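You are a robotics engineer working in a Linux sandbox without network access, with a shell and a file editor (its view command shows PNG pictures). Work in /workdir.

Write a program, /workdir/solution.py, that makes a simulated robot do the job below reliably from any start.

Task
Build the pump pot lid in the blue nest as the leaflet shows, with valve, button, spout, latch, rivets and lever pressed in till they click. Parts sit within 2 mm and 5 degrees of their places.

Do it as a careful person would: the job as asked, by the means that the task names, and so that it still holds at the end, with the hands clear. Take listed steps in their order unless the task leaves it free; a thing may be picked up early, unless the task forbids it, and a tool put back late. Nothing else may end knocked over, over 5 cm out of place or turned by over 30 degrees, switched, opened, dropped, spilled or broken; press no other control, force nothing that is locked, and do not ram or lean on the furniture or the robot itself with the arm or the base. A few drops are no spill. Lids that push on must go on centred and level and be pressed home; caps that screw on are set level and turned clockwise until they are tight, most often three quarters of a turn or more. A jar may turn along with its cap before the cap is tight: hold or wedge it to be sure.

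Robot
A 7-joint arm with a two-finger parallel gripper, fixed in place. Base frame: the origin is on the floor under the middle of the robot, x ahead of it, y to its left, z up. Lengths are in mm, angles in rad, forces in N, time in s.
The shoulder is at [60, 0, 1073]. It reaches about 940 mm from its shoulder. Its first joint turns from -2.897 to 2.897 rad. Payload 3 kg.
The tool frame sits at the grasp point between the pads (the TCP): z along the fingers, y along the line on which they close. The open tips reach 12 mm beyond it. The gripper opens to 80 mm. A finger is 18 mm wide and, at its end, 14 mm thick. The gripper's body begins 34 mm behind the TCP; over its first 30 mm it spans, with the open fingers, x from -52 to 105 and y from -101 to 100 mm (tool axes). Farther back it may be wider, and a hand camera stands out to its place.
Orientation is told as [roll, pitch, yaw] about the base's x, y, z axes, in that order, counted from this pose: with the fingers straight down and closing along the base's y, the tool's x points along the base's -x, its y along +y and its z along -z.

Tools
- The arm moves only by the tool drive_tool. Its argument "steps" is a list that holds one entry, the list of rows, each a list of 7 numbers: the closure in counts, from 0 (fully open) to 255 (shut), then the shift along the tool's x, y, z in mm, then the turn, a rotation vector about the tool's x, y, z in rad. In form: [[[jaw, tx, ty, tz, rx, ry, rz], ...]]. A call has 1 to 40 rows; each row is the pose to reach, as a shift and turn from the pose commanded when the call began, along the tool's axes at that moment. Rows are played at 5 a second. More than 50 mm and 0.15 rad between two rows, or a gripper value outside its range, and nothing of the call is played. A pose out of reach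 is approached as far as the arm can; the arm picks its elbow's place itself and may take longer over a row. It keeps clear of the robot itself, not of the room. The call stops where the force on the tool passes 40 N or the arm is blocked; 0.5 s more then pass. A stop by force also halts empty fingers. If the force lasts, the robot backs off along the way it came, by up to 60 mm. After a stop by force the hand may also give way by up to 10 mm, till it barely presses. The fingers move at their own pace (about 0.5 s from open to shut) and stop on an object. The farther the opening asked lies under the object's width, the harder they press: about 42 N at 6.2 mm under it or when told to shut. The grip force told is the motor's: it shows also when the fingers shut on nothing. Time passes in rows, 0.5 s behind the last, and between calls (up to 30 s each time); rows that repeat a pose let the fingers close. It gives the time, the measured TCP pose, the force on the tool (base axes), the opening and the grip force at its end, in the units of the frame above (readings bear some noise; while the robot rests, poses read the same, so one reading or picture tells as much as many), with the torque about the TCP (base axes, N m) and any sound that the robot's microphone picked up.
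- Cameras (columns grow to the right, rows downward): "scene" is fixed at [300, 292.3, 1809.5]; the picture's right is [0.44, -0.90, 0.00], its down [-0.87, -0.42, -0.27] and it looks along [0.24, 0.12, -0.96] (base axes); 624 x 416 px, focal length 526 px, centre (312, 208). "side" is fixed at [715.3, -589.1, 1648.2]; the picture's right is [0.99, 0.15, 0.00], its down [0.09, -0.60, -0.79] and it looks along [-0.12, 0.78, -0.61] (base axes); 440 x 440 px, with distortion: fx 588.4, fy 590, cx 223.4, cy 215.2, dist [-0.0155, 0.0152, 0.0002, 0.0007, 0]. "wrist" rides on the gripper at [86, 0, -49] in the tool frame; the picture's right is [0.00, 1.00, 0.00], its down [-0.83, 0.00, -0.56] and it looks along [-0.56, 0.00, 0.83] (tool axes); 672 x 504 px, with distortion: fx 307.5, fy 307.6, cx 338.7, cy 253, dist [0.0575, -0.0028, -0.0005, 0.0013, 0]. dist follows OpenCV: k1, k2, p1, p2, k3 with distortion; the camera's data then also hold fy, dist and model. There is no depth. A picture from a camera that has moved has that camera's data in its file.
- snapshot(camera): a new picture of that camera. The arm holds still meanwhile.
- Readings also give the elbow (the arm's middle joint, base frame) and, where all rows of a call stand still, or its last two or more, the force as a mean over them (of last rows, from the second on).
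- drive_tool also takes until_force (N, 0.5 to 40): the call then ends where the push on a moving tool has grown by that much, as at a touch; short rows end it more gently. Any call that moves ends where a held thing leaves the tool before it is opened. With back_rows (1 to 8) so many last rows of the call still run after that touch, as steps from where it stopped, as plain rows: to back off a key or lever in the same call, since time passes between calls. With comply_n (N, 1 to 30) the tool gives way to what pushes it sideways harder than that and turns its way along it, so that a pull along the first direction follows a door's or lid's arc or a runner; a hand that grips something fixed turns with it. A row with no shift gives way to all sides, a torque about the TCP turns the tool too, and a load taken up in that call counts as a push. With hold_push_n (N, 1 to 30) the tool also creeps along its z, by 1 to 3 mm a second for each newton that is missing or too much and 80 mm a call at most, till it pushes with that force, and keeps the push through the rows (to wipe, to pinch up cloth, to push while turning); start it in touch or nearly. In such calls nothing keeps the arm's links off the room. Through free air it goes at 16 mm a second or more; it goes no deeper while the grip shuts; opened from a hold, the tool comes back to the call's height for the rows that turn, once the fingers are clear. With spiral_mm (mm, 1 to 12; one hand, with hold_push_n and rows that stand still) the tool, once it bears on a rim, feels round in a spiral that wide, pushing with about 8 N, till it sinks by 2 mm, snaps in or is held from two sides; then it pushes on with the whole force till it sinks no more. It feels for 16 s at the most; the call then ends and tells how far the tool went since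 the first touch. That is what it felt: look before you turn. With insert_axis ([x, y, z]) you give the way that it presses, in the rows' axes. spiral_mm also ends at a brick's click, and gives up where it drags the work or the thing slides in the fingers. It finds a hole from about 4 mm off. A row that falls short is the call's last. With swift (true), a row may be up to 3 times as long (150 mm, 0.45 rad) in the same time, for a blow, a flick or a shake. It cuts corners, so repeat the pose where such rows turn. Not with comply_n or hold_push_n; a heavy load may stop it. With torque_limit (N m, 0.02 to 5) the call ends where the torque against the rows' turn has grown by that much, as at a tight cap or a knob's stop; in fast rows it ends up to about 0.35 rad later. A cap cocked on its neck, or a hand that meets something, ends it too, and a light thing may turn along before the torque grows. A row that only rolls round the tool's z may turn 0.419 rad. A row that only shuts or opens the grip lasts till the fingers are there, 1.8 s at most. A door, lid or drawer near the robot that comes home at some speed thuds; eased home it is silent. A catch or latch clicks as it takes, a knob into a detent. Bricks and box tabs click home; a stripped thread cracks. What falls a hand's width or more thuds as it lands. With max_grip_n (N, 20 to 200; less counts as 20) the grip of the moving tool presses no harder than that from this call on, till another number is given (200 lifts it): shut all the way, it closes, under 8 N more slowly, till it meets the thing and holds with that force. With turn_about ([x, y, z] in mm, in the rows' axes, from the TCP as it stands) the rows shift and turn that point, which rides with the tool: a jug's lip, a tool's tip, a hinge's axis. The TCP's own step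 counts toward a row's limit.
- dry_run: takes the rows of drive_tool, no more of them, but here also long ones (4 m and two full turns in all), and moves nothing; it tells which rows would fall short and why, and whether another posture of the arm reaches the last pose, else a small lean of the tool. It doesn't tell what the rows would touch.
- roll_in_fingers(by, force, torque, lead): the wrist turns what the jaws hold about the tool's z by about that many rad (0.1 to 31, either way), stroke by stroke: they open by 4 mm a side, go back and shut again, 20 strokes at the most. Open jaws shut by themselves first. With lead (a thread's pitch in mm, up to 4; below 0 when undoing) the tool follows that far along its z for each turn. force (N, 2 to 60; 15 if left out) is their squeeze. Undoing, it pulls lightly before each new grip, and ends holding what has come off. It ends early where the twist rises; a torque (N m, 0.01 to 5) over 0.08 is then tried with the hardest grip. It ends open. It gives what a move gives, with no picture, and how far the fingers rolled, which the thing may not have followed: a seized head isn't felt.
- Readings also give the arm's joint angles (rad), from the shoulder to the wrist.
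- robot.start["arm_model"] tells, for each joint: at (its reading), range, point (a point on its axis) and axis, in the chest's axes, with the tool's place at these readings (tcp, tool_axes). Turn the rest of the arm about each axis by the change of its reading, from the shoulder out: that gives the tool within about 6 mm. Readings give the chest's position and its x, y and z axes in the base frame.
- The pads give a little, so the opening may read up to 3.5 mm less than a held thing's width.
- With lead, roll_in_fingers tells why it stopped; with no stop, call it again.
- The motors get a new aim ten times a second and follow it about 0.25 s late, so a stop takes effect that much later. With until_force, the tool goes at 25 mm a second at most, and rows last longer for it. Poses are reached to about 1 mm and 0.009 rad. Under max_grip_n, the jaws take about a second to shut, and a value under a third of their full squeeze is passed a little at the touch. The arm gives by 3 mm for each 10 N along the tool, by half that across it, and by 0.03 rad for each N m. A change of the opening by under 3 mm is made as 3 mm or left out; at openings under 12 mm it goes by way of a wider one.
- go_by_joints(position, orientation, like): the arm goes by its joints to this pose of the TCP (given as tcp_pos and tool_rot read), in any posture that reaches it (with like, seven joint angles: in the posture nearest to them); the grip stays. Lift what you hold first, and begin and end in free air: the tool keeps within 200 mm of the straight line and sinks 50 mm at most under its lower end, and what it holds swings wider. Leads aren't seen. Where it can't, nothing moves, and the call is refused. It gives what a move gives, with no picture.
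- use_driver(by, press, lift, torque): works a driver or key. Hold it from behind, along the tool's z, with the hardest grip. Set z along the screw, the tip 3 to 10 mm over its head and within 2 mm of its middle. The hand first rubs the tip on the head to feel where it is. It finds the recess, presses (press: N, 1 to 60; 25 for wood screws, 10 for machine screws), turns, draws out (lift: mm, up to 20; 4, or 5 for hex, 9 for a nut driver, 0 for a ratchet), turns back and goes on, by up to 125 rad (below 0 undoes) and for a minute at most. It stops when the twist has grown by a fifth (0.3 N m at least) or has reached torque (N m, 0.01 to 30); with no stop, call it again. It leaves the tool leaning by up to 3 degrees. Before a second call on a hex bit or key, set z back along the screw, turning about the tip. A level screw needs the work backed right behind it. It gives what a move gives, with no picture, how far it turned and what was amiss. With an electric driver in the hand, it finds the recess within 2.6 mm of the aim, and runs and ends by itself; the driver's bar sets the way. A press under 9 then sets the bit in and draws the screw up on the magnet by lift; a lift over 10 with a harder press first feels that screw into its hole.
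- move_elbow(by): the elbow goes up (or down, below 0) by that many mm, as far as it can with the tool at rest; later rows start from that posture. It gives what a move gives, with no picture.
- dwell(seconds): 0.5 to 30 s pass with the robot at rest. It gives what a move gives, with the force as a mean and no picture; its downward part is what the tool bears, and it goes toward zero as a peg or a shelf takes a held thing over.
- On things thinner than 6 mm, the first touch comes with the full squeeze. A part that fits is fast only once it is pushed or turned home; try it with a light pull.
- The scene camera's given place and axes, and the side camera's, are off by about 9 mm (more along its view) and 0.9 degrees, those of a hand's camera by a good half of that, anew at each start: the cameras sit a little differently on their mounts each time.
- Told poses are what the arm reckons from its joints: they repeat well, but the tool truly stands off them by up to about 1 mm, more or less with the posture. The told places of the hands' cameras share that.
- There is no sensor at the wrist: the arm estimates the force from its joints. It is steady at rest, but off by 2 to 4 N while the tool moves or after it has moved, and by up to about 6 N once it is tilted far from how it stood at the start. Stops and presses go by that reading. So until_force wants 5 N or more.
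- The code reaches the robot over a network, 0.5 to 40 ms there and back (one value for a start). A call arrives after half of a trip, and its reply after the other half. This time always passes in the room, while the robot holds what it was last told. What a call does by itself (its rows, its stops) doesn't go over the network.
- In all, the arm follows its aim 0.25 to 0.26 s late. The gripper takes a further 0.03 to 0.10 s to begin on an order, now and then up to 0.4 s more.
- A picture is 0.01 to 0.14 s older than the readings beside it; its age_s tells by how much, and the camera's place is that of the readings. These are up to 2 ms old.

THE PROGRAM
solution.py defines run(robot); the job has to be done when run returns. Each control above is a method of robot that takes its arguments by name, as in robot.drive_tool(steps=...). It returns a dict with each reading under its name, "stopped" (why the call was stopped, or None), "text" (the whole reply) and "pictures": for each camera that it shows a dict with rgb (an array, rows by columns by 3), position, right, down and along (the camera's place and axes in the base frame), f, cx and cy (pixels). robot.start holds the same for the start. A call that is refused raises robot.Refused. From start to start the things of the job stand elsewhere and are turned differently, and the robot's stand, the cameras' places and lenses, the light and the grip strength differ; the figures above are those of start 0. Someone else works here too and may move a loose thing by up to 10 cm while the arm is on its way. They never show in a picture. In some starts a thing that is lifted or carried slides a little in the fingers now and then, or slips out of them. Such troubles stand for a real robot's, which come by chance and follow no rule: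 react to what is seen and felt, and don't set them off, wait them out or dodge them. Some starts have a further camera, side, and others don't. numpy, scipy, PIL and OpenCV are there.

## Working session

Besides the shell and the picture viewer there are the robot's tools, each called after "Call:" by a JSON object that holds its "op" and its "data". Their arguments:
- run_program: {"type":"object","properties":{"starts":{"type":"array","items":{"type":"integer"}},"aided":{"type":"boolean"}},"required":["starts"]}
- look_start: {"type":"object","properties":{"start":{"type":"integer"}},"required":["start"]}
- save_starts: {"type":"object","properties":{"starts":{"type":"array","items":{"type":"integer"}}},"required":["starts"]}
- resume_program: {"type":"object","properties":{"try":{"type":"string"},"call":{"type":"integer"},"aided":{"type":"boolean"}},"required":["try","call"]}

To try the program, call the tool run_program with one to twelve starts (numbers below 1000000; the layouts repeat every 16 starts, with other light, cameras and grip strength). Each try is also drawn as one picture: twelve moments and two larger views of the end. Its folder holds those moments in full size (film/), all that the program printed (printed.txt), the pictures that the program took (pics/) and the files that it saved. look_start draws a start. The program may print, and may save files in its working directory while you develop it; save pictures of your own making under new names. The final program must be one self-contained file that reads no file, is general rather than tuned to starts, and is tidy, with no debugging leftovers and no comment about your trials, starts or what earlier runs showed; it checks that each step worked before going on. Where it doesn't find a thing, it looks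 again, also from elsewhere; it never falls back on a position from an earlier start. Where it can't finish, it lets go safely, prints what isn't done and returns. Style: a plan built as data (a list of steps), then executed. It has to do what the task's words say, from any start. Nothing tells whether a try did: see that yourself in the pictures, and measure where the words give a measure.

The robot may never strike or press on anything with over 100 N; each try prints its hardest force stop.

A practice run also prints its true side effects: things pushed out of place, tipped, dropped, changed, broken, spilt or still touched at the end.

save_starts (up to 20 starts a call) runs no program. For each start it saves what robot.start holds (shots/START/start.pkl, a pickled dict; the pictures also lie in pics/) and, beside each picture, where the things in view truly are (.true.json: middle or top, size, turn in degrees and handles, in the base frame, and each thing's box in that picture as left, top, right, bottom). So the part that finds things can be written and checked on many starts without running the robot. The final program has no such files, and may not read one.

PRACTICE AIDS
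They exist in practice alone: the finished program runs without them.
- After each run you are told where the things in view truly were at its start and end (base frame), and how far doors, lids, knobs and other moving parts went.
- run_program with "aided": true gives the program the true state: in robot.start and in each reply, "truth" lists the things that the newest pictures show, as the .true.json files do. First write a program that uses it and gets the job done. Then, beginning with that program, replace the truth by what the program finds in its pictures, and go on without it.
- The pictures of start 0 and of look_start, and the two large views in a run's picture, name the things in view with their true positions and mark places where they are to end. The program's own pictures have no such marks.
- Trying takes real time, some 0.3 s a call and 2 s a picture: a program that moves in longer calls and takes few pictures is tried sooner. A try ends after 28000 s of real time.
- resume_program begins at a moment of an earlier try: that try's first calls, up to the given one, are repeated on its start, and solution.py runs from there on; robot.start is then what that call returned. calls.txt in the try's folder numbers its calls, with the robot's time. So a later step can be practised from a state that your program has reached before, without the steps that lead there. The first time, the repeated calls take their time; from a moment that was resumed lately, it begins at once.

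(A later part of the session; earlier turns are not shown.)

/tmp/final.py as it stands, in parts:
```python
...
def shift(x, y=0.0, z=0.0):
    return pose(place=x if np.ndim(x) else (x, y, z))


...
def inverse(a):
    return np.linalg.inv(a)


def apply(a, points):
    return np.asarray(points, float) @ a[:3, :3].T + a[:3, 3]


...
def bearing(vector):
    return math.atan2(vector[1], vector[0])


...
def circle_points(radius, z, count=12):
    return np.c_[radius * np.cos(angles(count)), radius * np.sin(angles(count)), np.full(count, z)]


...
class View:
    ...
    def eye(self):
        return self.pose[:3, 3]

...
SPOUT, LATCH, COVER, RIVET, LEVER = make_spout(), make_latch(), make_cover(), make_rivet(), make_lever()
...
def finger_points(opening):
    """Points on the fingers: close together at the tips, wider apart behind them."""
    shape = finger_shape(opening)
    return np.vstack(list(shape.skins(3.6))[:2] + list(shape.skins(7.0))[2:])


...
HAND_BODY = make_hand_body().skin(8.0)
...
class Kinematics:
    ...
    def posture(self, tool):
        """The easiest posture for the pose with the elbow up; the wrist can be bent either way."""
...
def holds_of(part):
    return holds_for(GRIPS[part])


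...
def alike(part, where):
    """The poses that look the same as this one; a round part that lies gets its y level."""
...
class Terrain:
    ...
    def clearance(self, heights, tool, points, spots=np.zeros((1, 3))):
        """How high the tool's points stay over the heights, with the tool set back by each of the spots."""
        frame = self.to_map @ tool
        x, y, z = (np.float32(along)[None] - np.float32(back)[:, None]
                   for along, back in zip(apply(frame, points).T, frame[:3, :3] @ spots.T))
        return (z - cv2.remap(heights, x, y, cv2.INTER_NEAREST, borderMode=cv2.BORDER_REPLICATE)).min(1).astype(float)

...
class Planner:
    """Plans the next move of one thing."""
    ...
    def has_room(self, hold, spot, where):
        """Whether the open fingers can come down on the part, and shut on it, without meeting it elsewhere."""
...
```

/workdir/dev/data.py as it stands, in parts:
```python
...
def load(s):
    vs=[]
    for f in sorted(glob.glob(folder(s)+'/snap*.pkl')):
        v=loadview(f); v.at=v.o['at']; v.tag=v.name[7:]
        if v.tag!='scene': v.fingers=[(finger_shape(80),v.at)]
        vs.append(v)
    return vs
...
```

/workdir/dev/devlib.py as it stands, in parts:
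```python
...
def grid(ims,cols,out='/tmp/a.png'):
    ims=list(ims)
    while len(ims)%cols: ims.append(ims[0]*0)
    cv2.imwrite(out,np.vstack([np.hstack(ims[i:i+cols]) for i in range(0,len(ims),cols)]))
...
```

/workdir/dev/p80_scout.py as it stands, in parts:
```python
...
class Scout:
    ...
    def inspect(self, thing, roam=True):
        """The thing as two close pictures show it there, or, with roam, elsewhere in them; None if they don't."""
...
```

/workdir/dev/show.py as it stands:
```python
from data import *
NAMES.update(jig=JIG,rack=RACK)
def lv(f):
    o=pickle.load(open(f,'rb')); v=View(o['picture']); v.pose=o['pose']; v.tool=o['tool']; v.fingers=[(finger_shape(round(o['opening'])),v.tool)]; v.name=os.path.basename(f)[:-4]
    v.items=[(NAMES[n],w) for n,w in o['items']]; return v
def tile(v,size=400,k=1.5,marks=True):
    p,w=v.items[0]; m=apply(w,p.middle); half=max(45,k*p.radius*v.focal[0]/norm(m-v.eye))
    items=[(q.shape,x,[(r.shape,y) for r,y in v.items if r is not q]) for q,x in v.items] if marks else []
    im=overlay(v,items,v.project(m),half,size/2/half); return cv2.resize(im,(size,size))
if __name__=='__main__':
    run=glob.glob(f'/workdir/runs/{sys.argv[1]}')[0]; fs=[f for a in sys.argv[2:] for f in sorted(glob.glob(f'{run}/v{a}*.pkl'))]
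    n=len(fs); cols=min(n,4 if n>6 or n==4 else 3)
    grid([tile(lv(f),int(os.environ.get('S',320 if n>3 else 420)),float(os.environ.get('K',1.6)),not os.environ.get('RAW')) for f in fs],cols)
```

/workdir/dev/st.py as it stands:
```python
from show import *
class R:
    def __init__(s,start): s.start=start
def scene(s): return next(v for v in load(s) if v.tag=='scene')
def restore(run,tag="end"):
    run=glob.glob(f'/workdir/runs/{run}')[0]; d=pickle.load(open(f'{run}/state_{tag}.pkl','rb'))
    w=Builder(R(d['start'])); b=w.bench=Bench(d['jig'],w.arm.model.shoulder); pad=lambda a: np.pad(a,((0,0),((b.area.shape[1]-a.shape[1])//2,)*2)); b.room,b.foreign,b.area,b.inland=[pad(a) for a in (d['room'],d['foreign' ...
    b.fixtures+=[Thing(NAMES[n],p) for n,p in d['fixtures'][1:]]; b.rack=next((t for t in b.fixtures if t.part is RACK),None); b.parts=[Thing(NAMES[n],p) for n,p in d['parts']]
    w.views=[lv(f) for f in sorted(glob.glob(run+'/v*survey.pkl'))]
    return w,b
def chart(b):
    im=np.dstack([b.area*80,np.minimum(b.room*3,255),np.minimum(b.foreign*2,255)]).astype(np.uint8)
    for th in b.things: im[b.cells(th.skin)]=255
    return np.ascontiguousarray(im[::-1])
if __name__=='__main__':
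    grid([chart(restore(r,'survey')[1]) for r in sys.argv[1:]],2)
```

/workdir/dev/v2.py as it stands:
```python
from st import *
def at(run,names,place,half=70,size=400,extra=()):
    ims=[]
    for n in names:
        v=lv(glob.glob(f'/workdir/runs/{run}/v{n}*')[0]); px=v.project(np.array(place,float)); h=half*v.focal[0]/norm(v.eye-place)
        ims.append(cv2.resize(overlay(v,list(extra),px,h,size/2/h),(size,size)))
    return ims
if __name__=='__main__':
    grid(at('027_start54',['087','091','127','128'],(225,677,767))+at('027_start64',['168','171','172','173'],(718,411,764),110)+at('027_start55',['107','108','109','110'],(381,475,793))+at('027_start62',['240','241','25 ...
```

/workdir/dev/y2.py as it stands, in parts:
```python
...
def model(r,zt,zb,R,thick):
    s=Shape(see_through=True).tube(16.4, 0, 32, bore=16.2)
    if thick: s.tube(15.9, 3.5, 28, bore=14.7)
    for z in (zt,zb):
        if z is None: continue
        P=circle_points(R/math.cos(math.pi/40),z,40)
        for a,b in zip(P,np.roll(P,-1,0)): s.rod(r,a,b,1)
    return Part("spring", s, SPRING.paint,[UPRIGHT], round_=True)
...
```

Call:
{"op": "run_program", "data": {"starts": [65,66,67,68,69,72], "aided": true}}

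```text
start 65: the program ran to its end; ended at 1327 s after 1154 calls; force stops 2, the hardest at 40 N; side effects: none; picture: runs/029_start65/film.png
truly, at the start (base frame, mm): black lid housing middle [278.0, 816.0, 779.0], turned -59.0 degrees; large steel spring middle [191.0, 631.0, 766.0], turned 67.0 degrees; white pump bellows middle [247.0, 589.0, 770.0], turned -42.0 degrees; blue lid cover middle [673.0, 504.0, 764.0], turned 137.0 degrees; green air valve middle [493.0, 458.0, 781.0], turned -45.0 degrees; grey pump button middle [507.0, 582.0, 764.0], turned -148.0 degrees; chrome spout middle [486.0, 303.0, 761.0], turned -91.0 degrees; red thumb latch middle [512.0, 331.0, 757.0], turned 50.0 degrees; white push rivet middle [611.0, 289.0, 756.0], turned -45.0 degrees; white push rivet middle [503.0, 501.0, 756.0], turned -103.0 degrees; white push rivet middle [532.0, 654.0, 756.0], turned -89.0 degrees; yellow lock lever middle [524.0, 426.0, 783.0], turned -45.0 degrees
truly, at the end (base frame, mm): black lid housing middle [426.0, 623.0, 791.0], turned -45.0 degrees; large steel spring middle [435.0, 633.0, 796.0], turned 61.0 degrees; white pump bellows middle [435.0, 633.0, 800.0], turned -46.0 degrees; blue lid cover middle [435.0, 632.0, 827.0], turned -45.0 degrees; green air valve middle [435.0, 633.0, 792.0], turned -44.0 degrees; grey pump button middle [435.0, 633.0, 828.0], turned -174.0 degrees; chrome spout middle [383.0, 581.0, 794.0], turned -45.0 degrees; red thumb latch middle [479.0, 677.0, 809.0], turned -45.0 degrees; white push rivet middle [424.0, 592.0, 822.0], turned -13.0 degrees; white push rivet middle [405.0, 662.0, 822.0], turned -133.0 degrees; white push rivet middle [476.0, 644.0, 822.0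], turned 136.0 degrees; yellow lock lever middle [459.0, 598.0, 827.0], turned -45.0 degrees; leaflet middle [675.0, 854.0, 883.0], turned -53.0 degrees
Trying again, as the spout slipped out.
Trying again, as the rivet slipped out.
Trying again, as the bellows slipped out.
Trying again, as the latch slipped out.
Trying again, as the latch slipped out.
Trying again, as the cover slipped out.
Trying again, as the rivet slipped out.
The lid is built.

start 66: the program ran to its end; ended at 1303 s after 1031 calls; force stops 0; side effects: none; picture: runs/029_start66/film.png
truly, at the start (base frame, mm): black lid housing middle [376.0, 789.0, 779.0], turned 79.0 degrees; large steel spring middle [331.0, 533.0, 766.0], turned -112.0 degrees; white pump bellows middle [302.0, 635.0, 770.0], turned 33.0 degrees; blue lid cover middle [763.0, 396.0, 764.0], turned -29.0 degrees; green air valve middle [599.0, 352.0, 781.0], turned -45.0 degrees; grey pump button middle [684.0, 477.0, 764.0], turned 61.0 degrees; chrome spout middle [541.0, 435.0, 769.0], turned -75.0 degrees; red thumb latch middle [540.0, 528.0, 767.0], turned -166.0 degrees; white push rivet middle [775.0, 246.0, 756.0], turned -180.0 degrees; white push rivet middle [636.0, 381.0, 756.0], turned 6.0 degrees; white push rivet middle [357.0, 457.0, 756.0], turned 62.0 degrees; yellow lock lever middle [630.0, 320.0, 783.0], turned -45.0 degrees
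truly, at the end (base frame, mm): black lid housing middle [532.0, 518.0, 791.0], turned -45.0 degrees; large steel spring middle [541.0, 527.0, 796.0], turned -117.0 degrees; white pump bellows middle [542.0, 528.0, 800.0], turned 27.0 degrees; blue lid cover middle [575.0, 447.0, 798.0], turned -28.0 degrees; green air valve middle [541.0, 528.0, 792.0], turned -51.0 degrees; grey pump button middle [542.0, 528.0, 828.0], turned 171.0 degrees; chrome spout middle [489.0, 476.0, 794.0], turned -45.0 degrees; red thumb latch middle [586.0, 572.0, 809.0], turned -44.0 degrees; white push rivet middle [599.0, 296.0, 778.0], turned -100.0 degrees; white push rivet middle [628.0, 268.0, 778.0], turned 99.0 degrees; white push rivet middle [571.0, 324.0, 778.0], turned 135.0 degrees; yellow lock lever middle [630.0, 320.0, 783.0], turned -45.0 degrees; leaflet middle [779.0, 714.0, 883.0], turned -51.0 degrees
Trying again, as the rivet slipped out.
Trying again, as the rivet slipped out.
Trying again, as the housing slipped out.
Trying again, as the bellows slipped out.
Trying again, as the cover slipped out.
Stopped, as the cover isn't to be found. Not done: cover, rivet, rivet, rivet, lever.

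start 67: the program ran to its end; ended at 2480 s after 1916 calls; force stops 0; side effects: none; picture: runs/029_start67/film.png
truly, at the start (base frame, mm): black lid housing middle [166.0, 661.0, 779.0], turned -127.0 degrees; large steel spring middle [360.0, 322.0, 766.0], turned 113.0 degrees; white pump bellows middle [402.0, 591.0, 770.0], turned 76.0 degrees; blue lid cover middle [737.0, 249.0, 764.0], turned -54.0 degrees; green air valve middle [529.0, 281.0, 781.0], turned -45.0 degrees; grey pump button middle [438.0, 680.0, 764.0], turned 51.0 degrees; chrome spout middle [683.0, 369.0, 761.0], turned 41.0 degrees; red thumb latch middle [485.0, 321.0, 757.0], turned 99.0 degrees; white push rivet middle [426.0, 257.0, 756.0], turned -27.0 degrees; white push rivet middle [562.0, 313.0, 756.0], turned -57.0 degrees; white push rivet middle [417.0, 349.0, 756.0], turned 110.0 degrees; yellow lock lever middle [559.0, 249.0, 783.0], turned -45.0 degrees
truly, at the end (base frame, mm): black lid housing middle [462.0, 446.0, 791.0], turned -45.0 degrees; large steel spring middle [472.0, 456.0, 796.0], turned 180.0 degrees; white pump bellows middle [471.0, 455.0, 800.0], turned 52.0 degrees; blue lid cover middle [472.0, 456.0, 827.0], turned -45.0 degrees; green air valve middle [471.0, 456.0, 792.0], turned -67.0 degrees; grey pump button middle [471.0, 455.0, 828.0], turned 82.0 degrees; chrome spout middle [419.0, 404.0, 794.0], turned -45.0 degrees; red thumb latch middle [516.0, 500.0, 809.0], turned -45.0 degrees; white push rivet middle [512.0, 467.0, 822.0], turned -129.0 degrees; white push rivet middle [442.0, 486.0, 822.0], turned 140.0 degrees; white push rivet middle [460.0, 415.0, 822.0], turned -166.0 degrees; yellow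 lock lever middle [496.0, 421.0, 827.0], turned -45.0 degrees; leaflet middle [723.0, 679.0, 883.0], turned -46.0 degrees
Trying again, as the rivet slipped out.
Trying again, as the rivet slipped out.
Trying again, as the cover slipped out.
Trying again, as the rivet slipped out.
Trying again, as the spring slipped out.
Trying again, as the spring slipped out.
Trying again, as the bellows slipped out.
Trying again, as the rivet slipped out.
The lid is built.

start 68: the program ran to its end; ended at 1484 s after 1112 calls; force stops 0; side effects: none; picture: runs/029_start68/film.png
truly, at the start (base frame, mm): black lid housing middle [412.0, 657.0, 779.0], turned -43.0 degrees; large steel spring middle [181.0, 550.0, 766.0], turned -27.0 degrees; white pump bellows middle [297.0, 501.0, 770.0], turned -67.0 degrees; blue lid cover middle [686.0, 383.0, 764.0], turned 4.0 degrees; green air valve middle [529.0, 281.0, 781.0], turned -45.0 degrees; grey pump button middle [271.0, 592.0, 764.0], turned 134.0 degrees; chrome spout middle [352.0, 337.0, 761.0], turned 33.0 degrees; red thumb latch middle [619.0, 257.0, 757.0], turned 23.0 degrees; white push rivet middle [596.0, 539.0, 756.0], turned -1.0 degrees; white push rivet middle [405.0, 456.0, 764.0], turned -139.0 degrees; white push rivet middle [672.0, 190.0, 756.0], turned -38.0 degrees; yellow lock lever middle [559.0, 249.0, 783.0], turned -45.0 degrees
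truly, at the end (base frame, mm): black lid housing middle [461.0, 447.0, 791.0], turned -45.0 degrees; large steel spring middle [472.0, 457.0, 796.0], turned -32.0 degrees; white pump bellows middle [471.0, 457.0, 800.0], turned -70.0 degrees; blue lid cover middle [471.0, 457.0, 827.0], turned -44.0 degrees; green air valve middle [471.0, 457.0, 792.0], turned -19.0 degrees; grey pump button middle [471.0, 457.0, 828.0], turned 129.0 degrees; chrome spout middle [419.0, 404.0, 794.0], turned -44.0 degrees; red thumb latch middle [515.0, 502.0, 809.0], turned -45.0 degrees; white push rivet middle [441.0, 486.0, 822.0], turned -117.0 degrees; white push rivet middle [511.0, 468.0, 822.0], turned 170.0 degrees; white push rivet middle [460.0, 416.0, 822.0], turned 147.0 degrees; yellow lock lever middle [496.0, 423.0, 827.0], turned -43.0 degrees; leaflet middle [694.0, 694.0, 883.0], turned -49.0 degrees
Trying again, as the spout slipped out.
Trying again, as the latch slipped out.
Trying again, as the latch slipped out.
Trying again, as the rivet slipped out.
Trying again, as the rivet slipped out.
Trying again, as the lever slipped out.
The lid is built.

start 69: the program ran to its end; ended at 1829 s after 1429 calls; force stops 1, the hardest at 41 N; side effects: none; picture: runs/029_start69/film.png
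truly, at the start (base frame, mm): black lid housing middle [313.0, 623.0, 779.0], turned 45.0 degrees; large steel spring middle [160.0, 668.0, 766.0], turned 106.0 degrees; white pump bellows middle [254.0, 766.0, 770.0], turned 103.0 degrees; blue lid cover middle [718.0, 382.0, 764.0], turned 114.0 degrees; green air valve middle [564.0, 317.0, 781.0], turned -45.0 degrees; grey pump button middle [469.0, 613.0, 764.0], turned 117.0 degrees; chrome spout middle [366.0, 420.0, 761.0], turned 133.0 degrees; red thumb latch middle [558.0, 174.0, 757.0], turned -64.0 degrees; white push rivet middle [632.0, 602.0, 756.0], turned -47.0 degrees; white push rivet middle [643.0, 114.0, 756.0], turned 63.0 degrees; white push rivet middle [746.0, 222.0, 756.0], turned 122.0 degrees; yellow lock lever middle [595.0, 285.0, 783.0], turned -45.0 degrees
truly, at the end (base frame, mm): black lid housing middle [496.0, 482.0, 791.0], turned -46.0 degrees; large steel spring middle [506.0, 490.0, 796.0], turned 123.0 degrees; white pump bellows middle [506.0, 491.0, 800.0], turned 156.0 degrees; blue lid cover middle [506.0, 491.0, 827.0], turned -47.0 degrees; green air valve middle [506.0, 491.0, 792.0], turned -58.0 degrees; grey pump button middle [506.0, 491.0, 828.0], turned -70.0 degrees; chrome spout middle [453.0, 440.0, 794.0], turned -46.0 degrees; red thumb latch middle [551.0, 534.0, 809.0], turned -46.0 degrees; white push rivet middle [547.0, 501.0, 822.0], turned -23.0 degrees; white push rivet middle [477.0, 521.0, 822.0], turned -144.0 degrees; white push rivet middle [526.0, 413.0, 756.0], turned -38.0 degrees; yellow lock lever middle [595.0, 285.0, 783.0], turned -45.0 degrees; leaflet middle [752.0, 699.0, 883.0], turned -48.0 degrees
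Trying again, as the spout slipped out.
Trying again, as the latch slipped out.
Trying again, as the rivet slipped out.
Trying again, as the rivet slipped out.
Trying again, as the rivet slipped out.
Trying again, as the rivet slipped out.
Trying again, as the rivet slipped out.
Trying again, as the housing slipped out.
Trying again, as the valve slipped out.
Trying again, as the valve slipped out.
Trying again, as the valve slipped out.
Trying again, as the spout slipped out.
Trying again, as the spout slipped out.
Trying again, as the spout slipped out.
Trying again, as the cover slipped out.
Trying again, as the rivet slipped out.
Trying again, as the rivet slipped out.
Stopped, as there is no way to take the rivet. Not done: rivet, lever.

start 72: the program ran to its end; ended at 1283 s after 1062 calls; force stops 0; side effects: none; picture: runs/029_start72/film.png
truly, at the start (base frame, mm): black lid housing middle [260.0, 722.0, 779.0], turned 114.0 degrees; large steel spring middle [246.0, 526.0, 766.0], turned -98.0 degrees; white pump bellows middle [149.0, 554.0, 770.0], turned 20.0 degrees; blue lid cover middle [578.0, 449.0, 764.0], turned 73.0 degrees; green air valve middle [458.0, 352.0, 781.0], turned -45.0 degrees; grey pump button middle [118.0, 653.0, 764.0], turned 77.0 degrees; chrome spout middle [273.0, 435.0, 761.0], turned 110.0 degrees; red thumb latch middle [424.0, 253.0, 757.0], turned 65.0 degrees; white push rivet middle [589.0, 179.0, 756.0], turned 53.0 degrees; white push rivet middle [324.0, 523.0, 764.0], turned 16.0 degrees; white push rivet middle [650.0, 260.0, 756.0], turned 53.0 degrees; yellow lock lever middle [488.0, 320.0, 783.0], turned -45.0 degrees
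truly, at the end (base frame, mm): black lid housing middle [390.0, 517.0, 791.0], turned -44.0 degrees; large steel spring middle [400.0, 527.0, 796.0], turned -105.0 degrees; white pump bellows middle [400.0, 527.0, 800.0], turned 15.0 degrees; blue lid cover middle [585.0, 474.0, 764.0], turned -20.0 degrees; green air valve middle [400.0, 527.0, 792.0], turned -23.0 degrees; grey pump button middle [400.0, 527.0, 828.0], turned 72.0 degrees; chrome spout middle [348.0, 474.0, 794.0], turned -45.0 degrees; red thumb latch middle [444.0, 572.0, 809.0], turned -45.0 degrees; white push rivet middle [487.0, 267.0, 778.0], turned -108.0 degrees; white push rivet middle [458.0, 295.0, 778.0], turned -96.0 degrees; white push rivet middle [430.0, 324.0, 778.0], turned -120.0 degrees; yellow lock lever middle [488.0, 320.0, 783.0], turned -45.0 degrees; leaflet middle [617.0, 713.0, 883.0], turned -45.0 degrees
Trying again, as the spout slipped out.
Trying again, as the rivet slipped out.
Trying again, as the bellows slipped out.
Trying again, as the latch slipped out.
Trying again, as the spout slipped out.
Trying again, as the cover slipped out.
Stopped, as the cover isn't to be found. Not done: cover, rivet, rivet, rivet, lever.
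```

```bash
cd /workdir/dev; export OMP_NUM_THREADS=1; grep -B2 -A2 "INJECT cover" ../runs/02[789]*/say.txt | grep -E "route|INJECT|inspect" | cut -c9-230; echo; grep -B4 "TROUBLE the cover slipped" ../runs/0[12][0-6]*/say.txt ../runs/01[7-9]*/say.txt | cut -c9-200 | head -30; echo; tail -22 ../runs/029_start69/say.txt | cut -c1-200; echo; grep -n -E "SETBACK|SHOVE|INJECT|TROUBLE|move" ../runs/029_start67/say.txt | cut -c1-120 | sed -n 12,70p
```

```text
027_start62/say.txt- route [(137, 20), (155, 20), (180, 20), (210, 20), (230, 20), (252, 44), (282, 110), (267, 111), (230, 112)]
027_start62/say.txt:INJECT cover [273.9 143.2 34.4]
027_start62/say.txt-inspect cover 221 [(0.16, 2), (0.83, 8)] err [-1.0 -0.8 -1.0]
027_start63/say.txt- route [(145, 20), (135, 20), (135, 20), (145, 20), (162, 21), (187, 21), (220, 21), (262, 47), (257, 112), (247, 113), (235, 113)]
027_start63/say.txt:INJECT cover [227.5 40.9 37.5]
027_start63/say.txt-inspect cover 192 [(0.08, 1), (0.81, 12)] err [0.5 -0.2 .10]
027_start64/say.txt- route [(248, 21), (237, 20), (242, 20), (255, 54), (277, 111), (276, 112), (235, 115)]
027_start64/say.txt:INJECT cover [27.1 23.3 129.1]
027_start64/say.txt-inspect cover 166 [(0.01, 0), (0.02, 35)] err [-176.2 48.5 30.5]
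028_start64/say.txt:INJECT cover [-.01 -0.5 108.7]
028_start64/say.txt-inspect cover 146 [(0.03, 1), (0.67, 29)] err [-0.4 -1.3 .00]
029_start65/say.txt- route [(157, 20), (162, 20), (167, 21), (177, 29), (185, 52), (200, 113), (217, 114), (235, 114)]
029_start65/say.txt:INJECT cover [-217.2 -51.9 33.9]
029_start65/say.txt-inspect cover 149 [(0.1, 2), (0.81, 10)] err [-0.3 .10 0.5]
029_start66/say.txt:INJECT cover [20.0 -17.7 126.3]
029_start66/say.txt-inspect cover 141 [(0.03, 1), (0.06, 16)] err [-37.9 68.8 35.9]
029_start67/say.txt- route [(110, 20), (145, 20), (155, 20), (140, 21)]
029_start67/say.txt:INJECT cover [313.5 91.4 35.0]
029_start67/say.txt-inspect rivet 131 [(0.88, 0)] err [1.3 .10 .00]
029_start69/say.txt- route [(217, 21), (200, 21), (195, 20), (195, 20), (205, 20), (222, 21), (244, 21), (261, 52), (262, 110), (247, 112), (230, 113)]
029_start69/say.txt:INJECT cover [191.1 56.5 35.1]
029_start69/say.txt-inspect cover 180 [(0.13, 2), (0.82, 8)] err [0.7 0.9 -.00]
029_start72/say.txt- route [(232, 22), (212, 21), (196, 21), (186, 20), (187, 20), (192, 21), (205, 21), (225, 86), (251, 109), (262, 110), (227, 112)]
029_start72/say.txt:INJECT cover [22.6 16.0 126.6]
029_start72/say.txt-inspect cover 135 [(0.01, 0), (0.03, 36)] err [-194.7 52.7 69.9]

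022_start33/say.txt-inspect cover 109 [(0.77, 0)] err [-0.9 -0.4 -0.2]
022_start33/say.txt- move cover 0.17 w 58.80 lean -6 -5 short 0.00 HOUSING
022_start33/say.txt- hover 111 0.77 [0.2 .12 0.3]
022_start33/say.txt- grip 58.30 58.80 [-0.7 0.4 0.5]
022_start33/say.txt:TROUBLE the cover slipped out

026_start52/say.txt- move cover 0.10 w 58.80 lean 0 0 short 0.00 HOUSING
026_start52/say.txt- hover 106 0.80 [-.13 .00 -0.2]
026_start52/say.txt- grip 58.10 58.80 [-.15 -0.4 0.7]
026_start52/say.txt- route [(208, 20), (213, 20), (231, 21), (258, 27), (272, 109), (257, 111), (232, 112)]
026_start52/say.txt:TROUBLE the cover slipped out

017_start1/say.txt-inspect cover 120 [0.81] [-0.6 -0.3 .00] err [-2.1 0.9 0.5]
017_start1/say.txt- move cover 0.19 w 58.80 lean -10 -10 short 0.00 HOUSING
017_start1/say.txt- hover 122 0.71 [0.3 .08 0.3]
017_start1/say.txt- grip 58.40 58.80 [0.2 .13 1.6]
017_start1/say.txt:TROUBLE the cover slipped out

 base 0.66 [-.03 .10 0.3 -.00 -.00 .01]
 near [-0.3 0.2] [.10 -0.3]
 down [.04 0.6 1.4] [-4.1 -0.8 6.6] []
   pushing 8.96 [-.10 .00 -1.2] [-7.1 -4.2 21.8] ['heard: snap']
 pressed 0.16
 SEATED rivet 203 0.86 base 0.76 [-0.2 -0.4 .00] tilt 0.73 yaw -1.76 err [0.6 0.9 0.7]
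inspect rivet 205 [(0.74, 0)] err [0.2 0.7 .10]
 move rivet 0.58 w 13 lean 1 0 short 0.00 COVER
 hover 207 0.88 [0.3 .13 -.01]
 grip 11.60 13 [-0.3 0.5 0.2]
 route [(107, 50), (120, 61), (135, 61), (152, 51), (170, 97), (192, 97)]
INJECT rivet [56.3 -48.5 109.8]
TROUBLE the rivet slipped out
inspect rivet 208 [(0.14, 1), (0.3, 13), (0.75, 18)] err [1.1 0.9 0.8]
SHOVE rivet [70.2 -40.8 6.7] None
SETBACK there is no way to take the rivet
inspect rivet 210 [(0.64, 0), (0.64, 0), (0.64, 0), (0.63, 206)] err [1.1 0.7 1.1]
SHOVE rivet [70.3 -40.9 7.1] None
SETBACK there is no way to take the rivet
inspect rivet 212 [(0.56, 0), (0.55, 0), (0.56, 0), (0.49, 74)] err [0.9 0.9 1.1]
SHOVE rivet [70.0 -40.9 7.0] None
SETBACK there is no way to take the rivet

70: move rivet 0.06 w 13 lean 0 0 short 0.00 ASIDE
79: move rivet 0.06 w 13 lean 0 0 short 0.00 ASIDE
88: move rivet 0.06 w 13 lean 0 0 short 0.00 ASIDE
97: move rivet 0.06 w 13 lean 0 0 short 0.00 ASIDE
106: move rivet 0.06 w 13 lean 0 0 short 0.00 ASIDE
115: move rivet 0.06 w 13 lean 0 0 short 0.00 ASIDE
124: move rivet 0.06 w 13 lean 0 0 short 0.00 ASIDE
133: move rivet 0.06 w 13 lean 0 0 short 0.00 ASIDE
142: move rivet 0.06 w 13 lean 0 0 short 0.00 ASIDE
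151: move cover 0.04 w 58.80 lean 0 0 short 0.00 ASIDE
155:INJECT cover [313.5 91.4 35.0]
156:TROUBLE the cover slipped out
162: move rivet 0.05 w 13 lean 0 0 short 0.00 ASIDE
171: move cover 0.10 w 58.80 lean 0 0 short 0.00 ASIDE
180: move cover 0.06 w 58.80 lean 0 0 short 0.00 ASIDE
189: move cover 0.09 w 58.80 lean 0 0 short 0.00 ASIDE
198: move cover 0.02 w 58.80 lean 0 0 short 0.00 ASIDE
207: move cover 0.02 w 58.80 lean 0 0 short 0.00 ASIDE
216: move cover 0.07 w 58.80 lean 0 0 short 0.00 ASIDE
225: move cover 0.09 w 58.80 lean 0 0 short 0.00 ASIDE
234: move cover 0.02 w 58.80 lean 0 0 short 0.00 ASIDE
243: move cover 0.07 w 58.80 lean 0 0 short 0.00 ASIDE
250: move rivet 0.11 w 13 lean 0 0 short 0.00 ASIDE
258: move rivet 3.42 w 13 lean -25 65 short 6.03 RACK
269: move rivet 5.17 w 15.30 lean 0 0 short 0.00 ASIDE
278: move rivet 3.67 w 13 lean 45 -45 short 6.64 RACK
289: move rivet 1.15 w 24.20 lean 10 10 short 0.00 ASIDE
298: move rivet 3.42 w 13 lean 45 -45 short 6.64 RACK
302:INJECT rivet [168.9 -12.5 101.6]
303:TROUBLE the rivet slipped out
305: move rivet 0.21 w 13 lean 0 0 short 2.45 RACK
315: move housing 0.04 w 3.00 lean 0 0 short 0.00 JIG
325: move valve 0.22 w 18 lean 0 0 short 0.00 HOUSING
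337: move spring 0.06 w 33 lean -1 0 short 0.30 HOUSING
341:INJECT spring [-36.8 -12.8 107.2]
342:TROUBLE the spring slipped out
345: move spring 0.06 w 33 lean 0 0 short 0.00 ASIDE
349:INJECT spring [-254.2 -23.7 37.3]
350:TROUBLE the spring slipped out
352: move spring 0.03 w 33 lean 0 0 short 0.00 ASIDE
360: move spring 3.47 w 33 lean 45 -45 short 2.00 HOUSING
373: move bellows 0.53 w 56 lean 0 0 short 0.00 HOUSING
377:INJECT bellows [-116.2 52.6 50.5]
378:TROUBLE the bellows slipped out
380: move bellows 0.55 w 56 lean 5 5 short 0.04 HOUSING
390: move button 0.06 w 50 lean -6 -5 short 0.00 HOUSING
402: move latch 0.09 w 24 lean 0 0 short 0.00 HOUSING
414: move spout 0.65 w 22 lean 0 0 short 0.00 HOUSING
426: move cover 0.06 w 58.80 lean 0 0 short 0.00 HOUSING
436: move rivet 0.58 w 13 lean -2 0 short 0.00 COVER
450: move rivet 0.68 w 13 lean 2 5 short 0.00 COVER
464: move rivet 0.58 w 13 lean 3 0 short 0.00 COVER
468:INJECT rivet [155.5 -84.8 67.2]
469:TROUBLE the rivet slipped out
471: move rivet 3.62 w 13 lean 50 -40 short 6.89 RACK
480: move rivet 0.42 w 13 lean 0 0 short 0.00 COVER
492: move lever 0.25 w 29.70 lean 0 0 short 0.00 COVER
```

```bash
cd /workdir/dev; export OMP_NUM_THREADS=1; cat > z1.py <<'E'
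from v2 import *
grid(at('029_start66',['141','142','143','144'],(575,447,798),100)+at('029_start69',['208','209','210','211'],(526,413,756),70)+at('029_start72',['137','138','139','140'],(585,474,764),90),4)
E
python z1.py; sed -n 52,72p ../runs/029_start67/say.txt | cut -c1-200
```

```text
 grip 11.60 13 [0.2 -0.4 -0.2]
 route [(57, 49), (137, 50), (202, 50), (251, 33), (255, 20), (231, 20), (221, 20)]
INJECT rivet [163.6 52.6 30.2]
TROUBLE the rivet slipped out
inspect rivet 42 [(0.86, 1)] err [1.3 -.00 0.3]
CHECK rivet
inspect rivet 44 [(0.0, 1), (0.84, 25), (0.42, 195)] err [0.7 -0.3 .10]
inspect rivet 46 [(0.86, 0)] err [1.3 0.2 .10]
inspect rivet 48 [(0.88, 0)] err [0.7 -0.4 .10]
 move rivet 0.08 w 13 lean 0 0 short 0.00 ASIDE
 hover 50 0.85 [.07 0.3 -.05]
 grip 11.60 13 [-.03 -0.5 0.2]
 load 51 0.79 [-0.7 -0.2 0.8] [-.01 -.00 .00] err [-0.2 -0.4 -0.9]
 near [0.4 0.2] [0.3 0.5]
 down [0.3 0.4 -0.6] [-0.5 -.10 2.6] []
inspect rivet 52 [(0.87, 0)] err [1.3 0.2 0.3]
inspect rivet 54 [(0.9, 0)] err [1.2 .10 -.00]
inspect rivet 56 [(0.86, 1)] err [1.0 -0.4 0.3]
 move rivet 0.06 w 13 lean 0 0 short 0.00 ASIDE
 hover 58 0.85 [.07 0.3 -.04]
 grip 11.60 13 [0.3 -0.4 -0.2]
```

View /tmp/a.png

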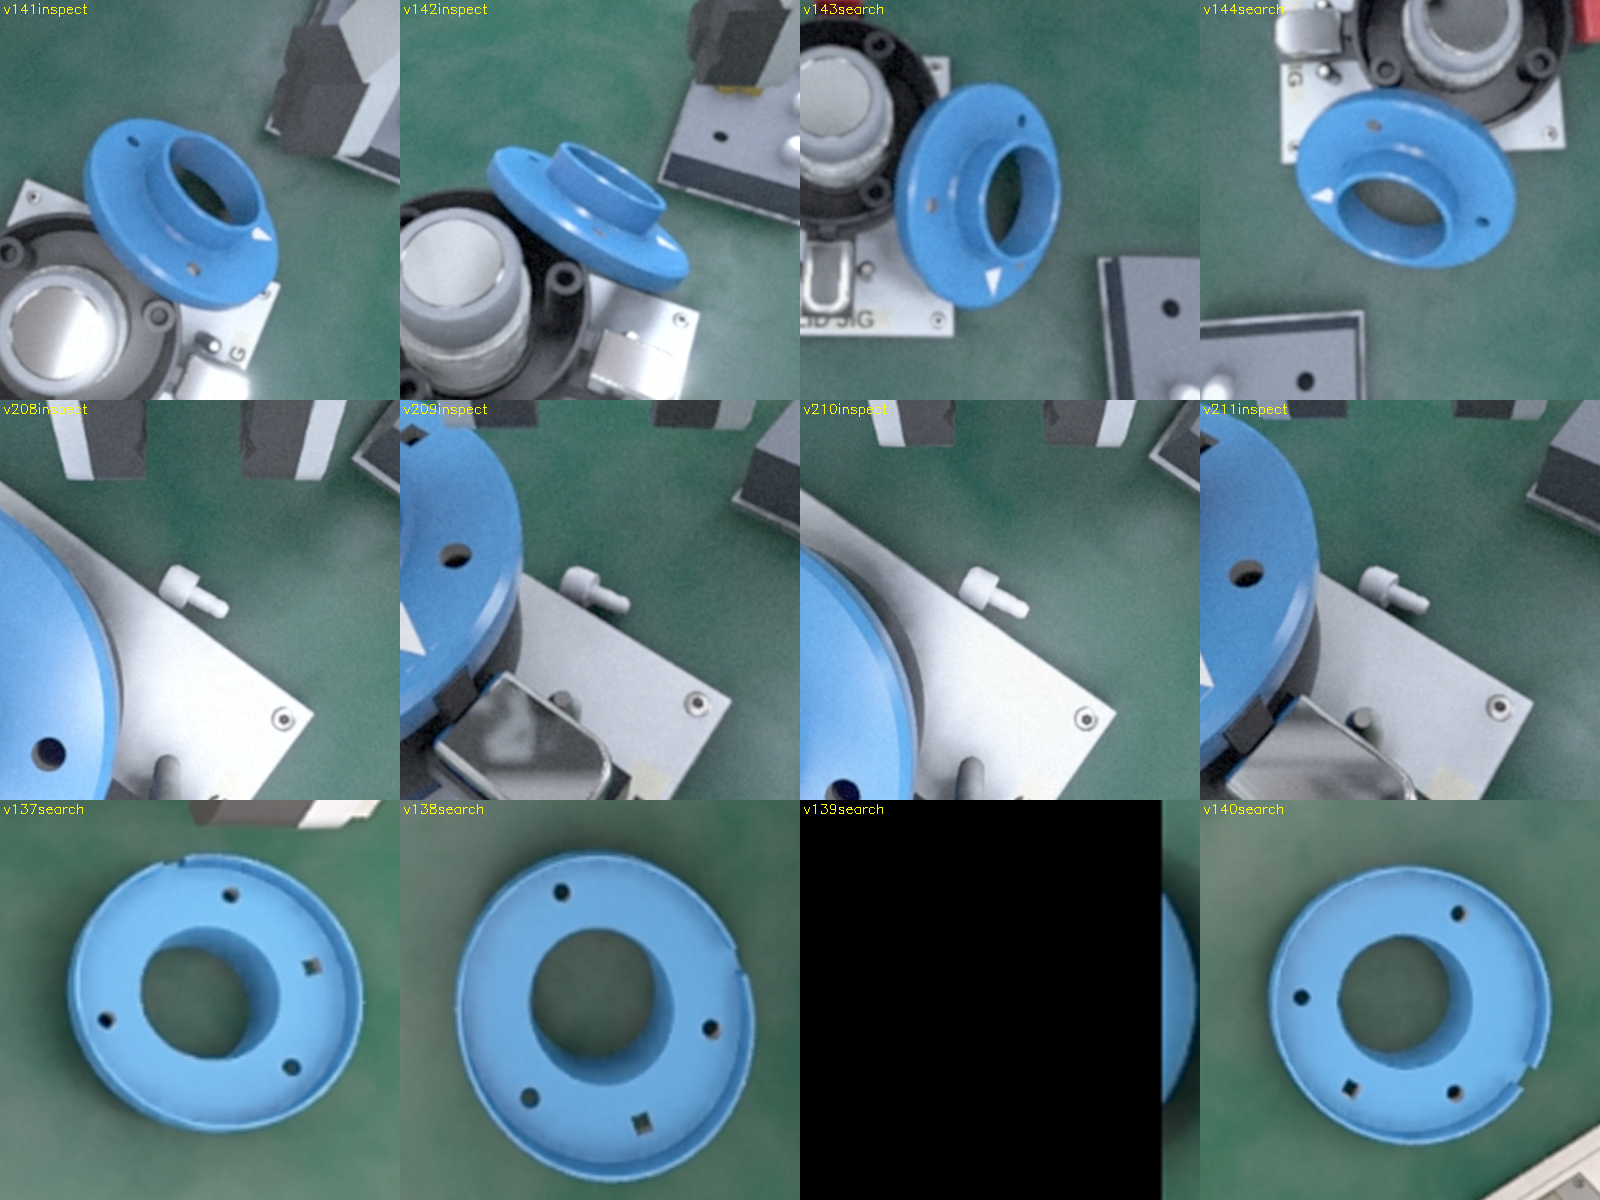

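```bash
cd /workdir/dev; export OMP_NUM_THREADS=1; cat > z2.py <<'E'
from st import *
w,b=restore('029_start67','survey'); J=inverse(b.jig.pose)
for f in sorted(glob.glob('/workdir/runs/029_start67/v*inspect.pkl'))[::2]:
    n=int(os.path.basename(f)[1:4])
    if 28<n<215:
        o=pickle.load(open(f,'rb')); p,x=o['items'][0]; m=apply(J@x,NAMES[p].middle); print(n,p[:2],m[:2].round().astype(int),'%.0f'%math.degrees(bearing((J@x)[:3,2])) if p=='rivet' else '',end=' | ')
print(); print([(t.part.name,apply(J,t.middle)[:2].round()) for t in b.things])
E
python z2.py
```

```text
32 ri [  38 -114] -25 | 35 ri [145 -40] 87 | 37 ri [168 -38] 171 | 39 ri [ 110 -172] -162 | 42 ri [146 -41] 87 | 44 ri [188  47] 42 | 46 ri [168 -38] 172 | 48 ri [188  47] 42 | 52 ri [146 -41] 87 | 54 ri [168 -38] 171 | 56 ri [183  94] 45 | 60 ri [145 -41] 87 | 62 ri [168 -38] 171 | 64 ri [183  93] 45 | 68 ri [146 -41] 87 | 70 ri [168 -38] 171 | 72 ri [181  93] 44 | 76 ri [146 -41] 87 | 78 ri [168 -38] 171 | 80 ri [182  93] 45 | 84 ri [145 -41] 87 | 86 ri [168 -38] 171 | 88 ri [182  93] 45 | 92 ri [146 -40] 87 | 94 ri [168 -38] 171 | 96 ri [182  94] 45 | 100 ri [145 -41] 87 | 102 ri [168 -38] 172 | 104 ri [184  92] 45 | 108 ri [145 -41] 87 | 110 ri [168 -38] 171 | 112 ri [183  93] 45 | 116 ri [168 -38] 171 | 118 ri [146 -41] 87 | 120 ri [182  93] 45 | 124 ri [168 -38] 171 | 126 ri [146 -41] 87 | 128 co [334  43]  | 131 ri [168 -38] 171 | 133 ri [146 -41] 87 | 135 ri [157 102] 45 | 137 co [298  81]  | 141 ri [168 -37] 171 | 143 ri [146 -41] 87 | 145 co [298  81]  | 149 ri [168 -38] 172 | 151 ri [146 -41] 88 | 153 co [298  91]  | 157 ri [168 -38] 171 | 159 ri [145 -41] 87 | 161 co [298  89]  | 165 ri [168 -38] 171 | 167 ri [145 -41] 87 | 169 co [298  88]  | 173 ri [168 -38] 172 | 175 ri [145 -41] 88 |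 177 co [298  91]  | 181 ri [168 -38] 172 | 183 ri [146 -41] 87 | 185 co [298  90]  | 189 ri [168 -38] 171 | 191 ri [146 -41] 87 | 193 co [297  90]  | 197 ri [168 -38] 171 | 199 ri [146 -41] 87 | 201 co [297  89]  | 205 ri [168 -38] 172 | 207 ri [145 -41] 87 | 209 co [298  90]  | 213 ri [146 118] 45 | 
[('jig', array([ -0., -20.])), ('rack', array([ 242., -100.])), ('cover', array([335.,  42.])), ('housing', array([-360.,  -70.])), ('bellows', array([-144.,   47.])), ('button', array([-181.,  135.])), ('latch', array([106., -85.])), ('lever', array([209., -83.])), ('valve', array([165., -82.])), ('spring', array([  16., -173.])), ('spout', array([212.,  89.])), ('rivet', array([ 110., -172.])), ('rivet', array([  38., -113.])), ('rivet', array([166., -36.]))]
```

```bash
cd /workdir/dev; export OMP_NUM_THREADS=1; cat > x9.py <<'E'
from st import *
w,b=restore('029_start69'); J=inverse(b.jig.pose); th=min((t for t in b.parts if t.part is RIVET),key=b.from_nest); print((J@th.pose).round(2), [(t.part.name,apply(J,t.middle).round()) for t in b.parts])
P=Planner(b,w.arm,th); T=P.terrain; where=alike(th.part,th.pose)[0]; R=[]
for hold in holds_of(th.part)+P.last_resorts:
    if not(hold.least<15 and where[2, :3] @ hold.tool[:3, 2] < -0.42 and abs(where[2, :3] @ hold.tool[:3, 1]) < 0.55): continue
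    tool=where@hold.tool
    fingers = np.vstack([finger_points(hold.opening), finger_points(hold.width)])
    tips = T.clearance(T.tight, tool, fingers, hold.spots)
    usual = hold.spots[np.argmin(hold.costs + 20 * (tips < 0.0) + (tips  < 1.0))]
    hand=[T.clearance(m, tool, HAND_BODY, usual[None])[0] for m in (T.wide,T.easy,T.tight)]
    t2=tool@shift(-usual); m,j,wr=w.arm.model.posture(t2)
    uw=T.clearance(T.wide,np.eye(4),(wr[:, None] + circle_points(45, -58)).reshape(-1, 3))[0]
    ln=round(math.degrees(math.acos(min(1,-tool[2,2])))*np.sign(tool[2,0]))
    R.append((-hand[1],f"{hold.width:.0f} lean {ln} dir {round(math.degrees(bearing((J@tool)[:3,2])))} tips {tips.max():.0f} hand {np.round(hand)} margin {m:.2f} wrist {uw:.0f} room {P.has_room(hold,int(np.argmin(hold.costs + 20 * (tips < 0.0) + (tips  < 1.0))),where)}"))
for _,s in sorted(R)[:24]: print(s)
E
python x9.py
```

```text
[[  0.    -0.99  -0.13  69.74]
 [ -0.    -0.13   0.99 -38.89]
 [ -1.    -0.    -0.     7.04]
 [  0.     0.     0.     1.  ]] [('lever', array([209., -83.,  33.])), ('rivet', array([ 70., -41.,   7.]))]
25 lean 30 dir 165 tips 1 hand [5. 9. 9.] margin 0.98 wrist 107 room True
25 lean -30 dir -165 tips 1 hand [5. 6. 6.] margin 0.91 wrist 101 room True
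25 lean 30 dir -165 tips 1 hand [ 6.  6. 12.] margin 0.91 wrist 101 room True
25 lean 30 dir 180 tips 6 hand [-1.  5.  5.] margin 0.96 wrist 109 room True
24 lean -30 dir -173 tips 3 hand [-12.   4.   6.] margin 0.94 wrist 112 room True
25 lean 35 dir -165 tips 1 hand [ 4.  4. 10.] margin 0.88 wrist 96 room True
24 lean -25 dir -173 tips 3 hand [-5.  3.  3.] margin 0.96 wrist 117 room True
24 lean 25 dir -173 tips 3 hand [-3.  0.  0.] margin 0.96 wrist 117 room True
25 lean 25 dir 165 tips 1 hand [-3. -0. -0.] margin 0.96 wrist 107 room True
23 lean -15 dir 150 tips 0 hand [-13.  -0.   2.] margin 0.90 wrist 111 room True
25 lean -15 dir 165 tips 1 hand [-1. -1. -1.] margin 0.98 wrist 114 room True
25 lean 40 dir -165 tips 1 hand [-1. -1. -1.] margin 0.84 wrist 87 room True
24 lean 30 dir -173 tips 3 hand [-1. -1.  8.] margin 0.94 wrist 101 room True
25 lean -35 dir -165 tips 1 hand [-2. -2. -2.] margin 0.88 wrist 96 room True
24 lean -20 dir -173 tips 3 hand [-16.  -2.  -2.] margin 0.98 wrist 119 room True
20 lean -15 dir 135 tips 0 hand [-13.  -2.  -2.] margin 0.80 wrist 116 room True
15 lean 30 dir 148 tips -2 hand [-8. -3. -3.] margin 0.79 wrist 113 room False
20 lean 30 dir 135 tips -0 hand [-8. -3. -3.] margin 0.61 wrist 112 room True
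23 lean 30 dir 150 tips -0 hand [-8. -3.  1.] margin 0.81 wrist 113 room True
25 lean -20 dir 165 tips 1 hand [-3. -3. -3.] margin 0.96 wrist 114 room True
15 lean 35 dir 136 tips -2 hand [-14.  -3.   2.] margin 0.66 wrist 113 room False
24 lean -35 dir -173 tips 4 hand [-21.  -4.  -4.] margin 0.91 wrist 95 room True
25 lean 25 dir 180 tips 4 hand [-4. -4. -1.] margin 0.98 wrist 113 room True
25 lean -10 dir 165 tips 1 hand [-19.  -4.  -3.] margin 1.03 wrist 108 room True
```

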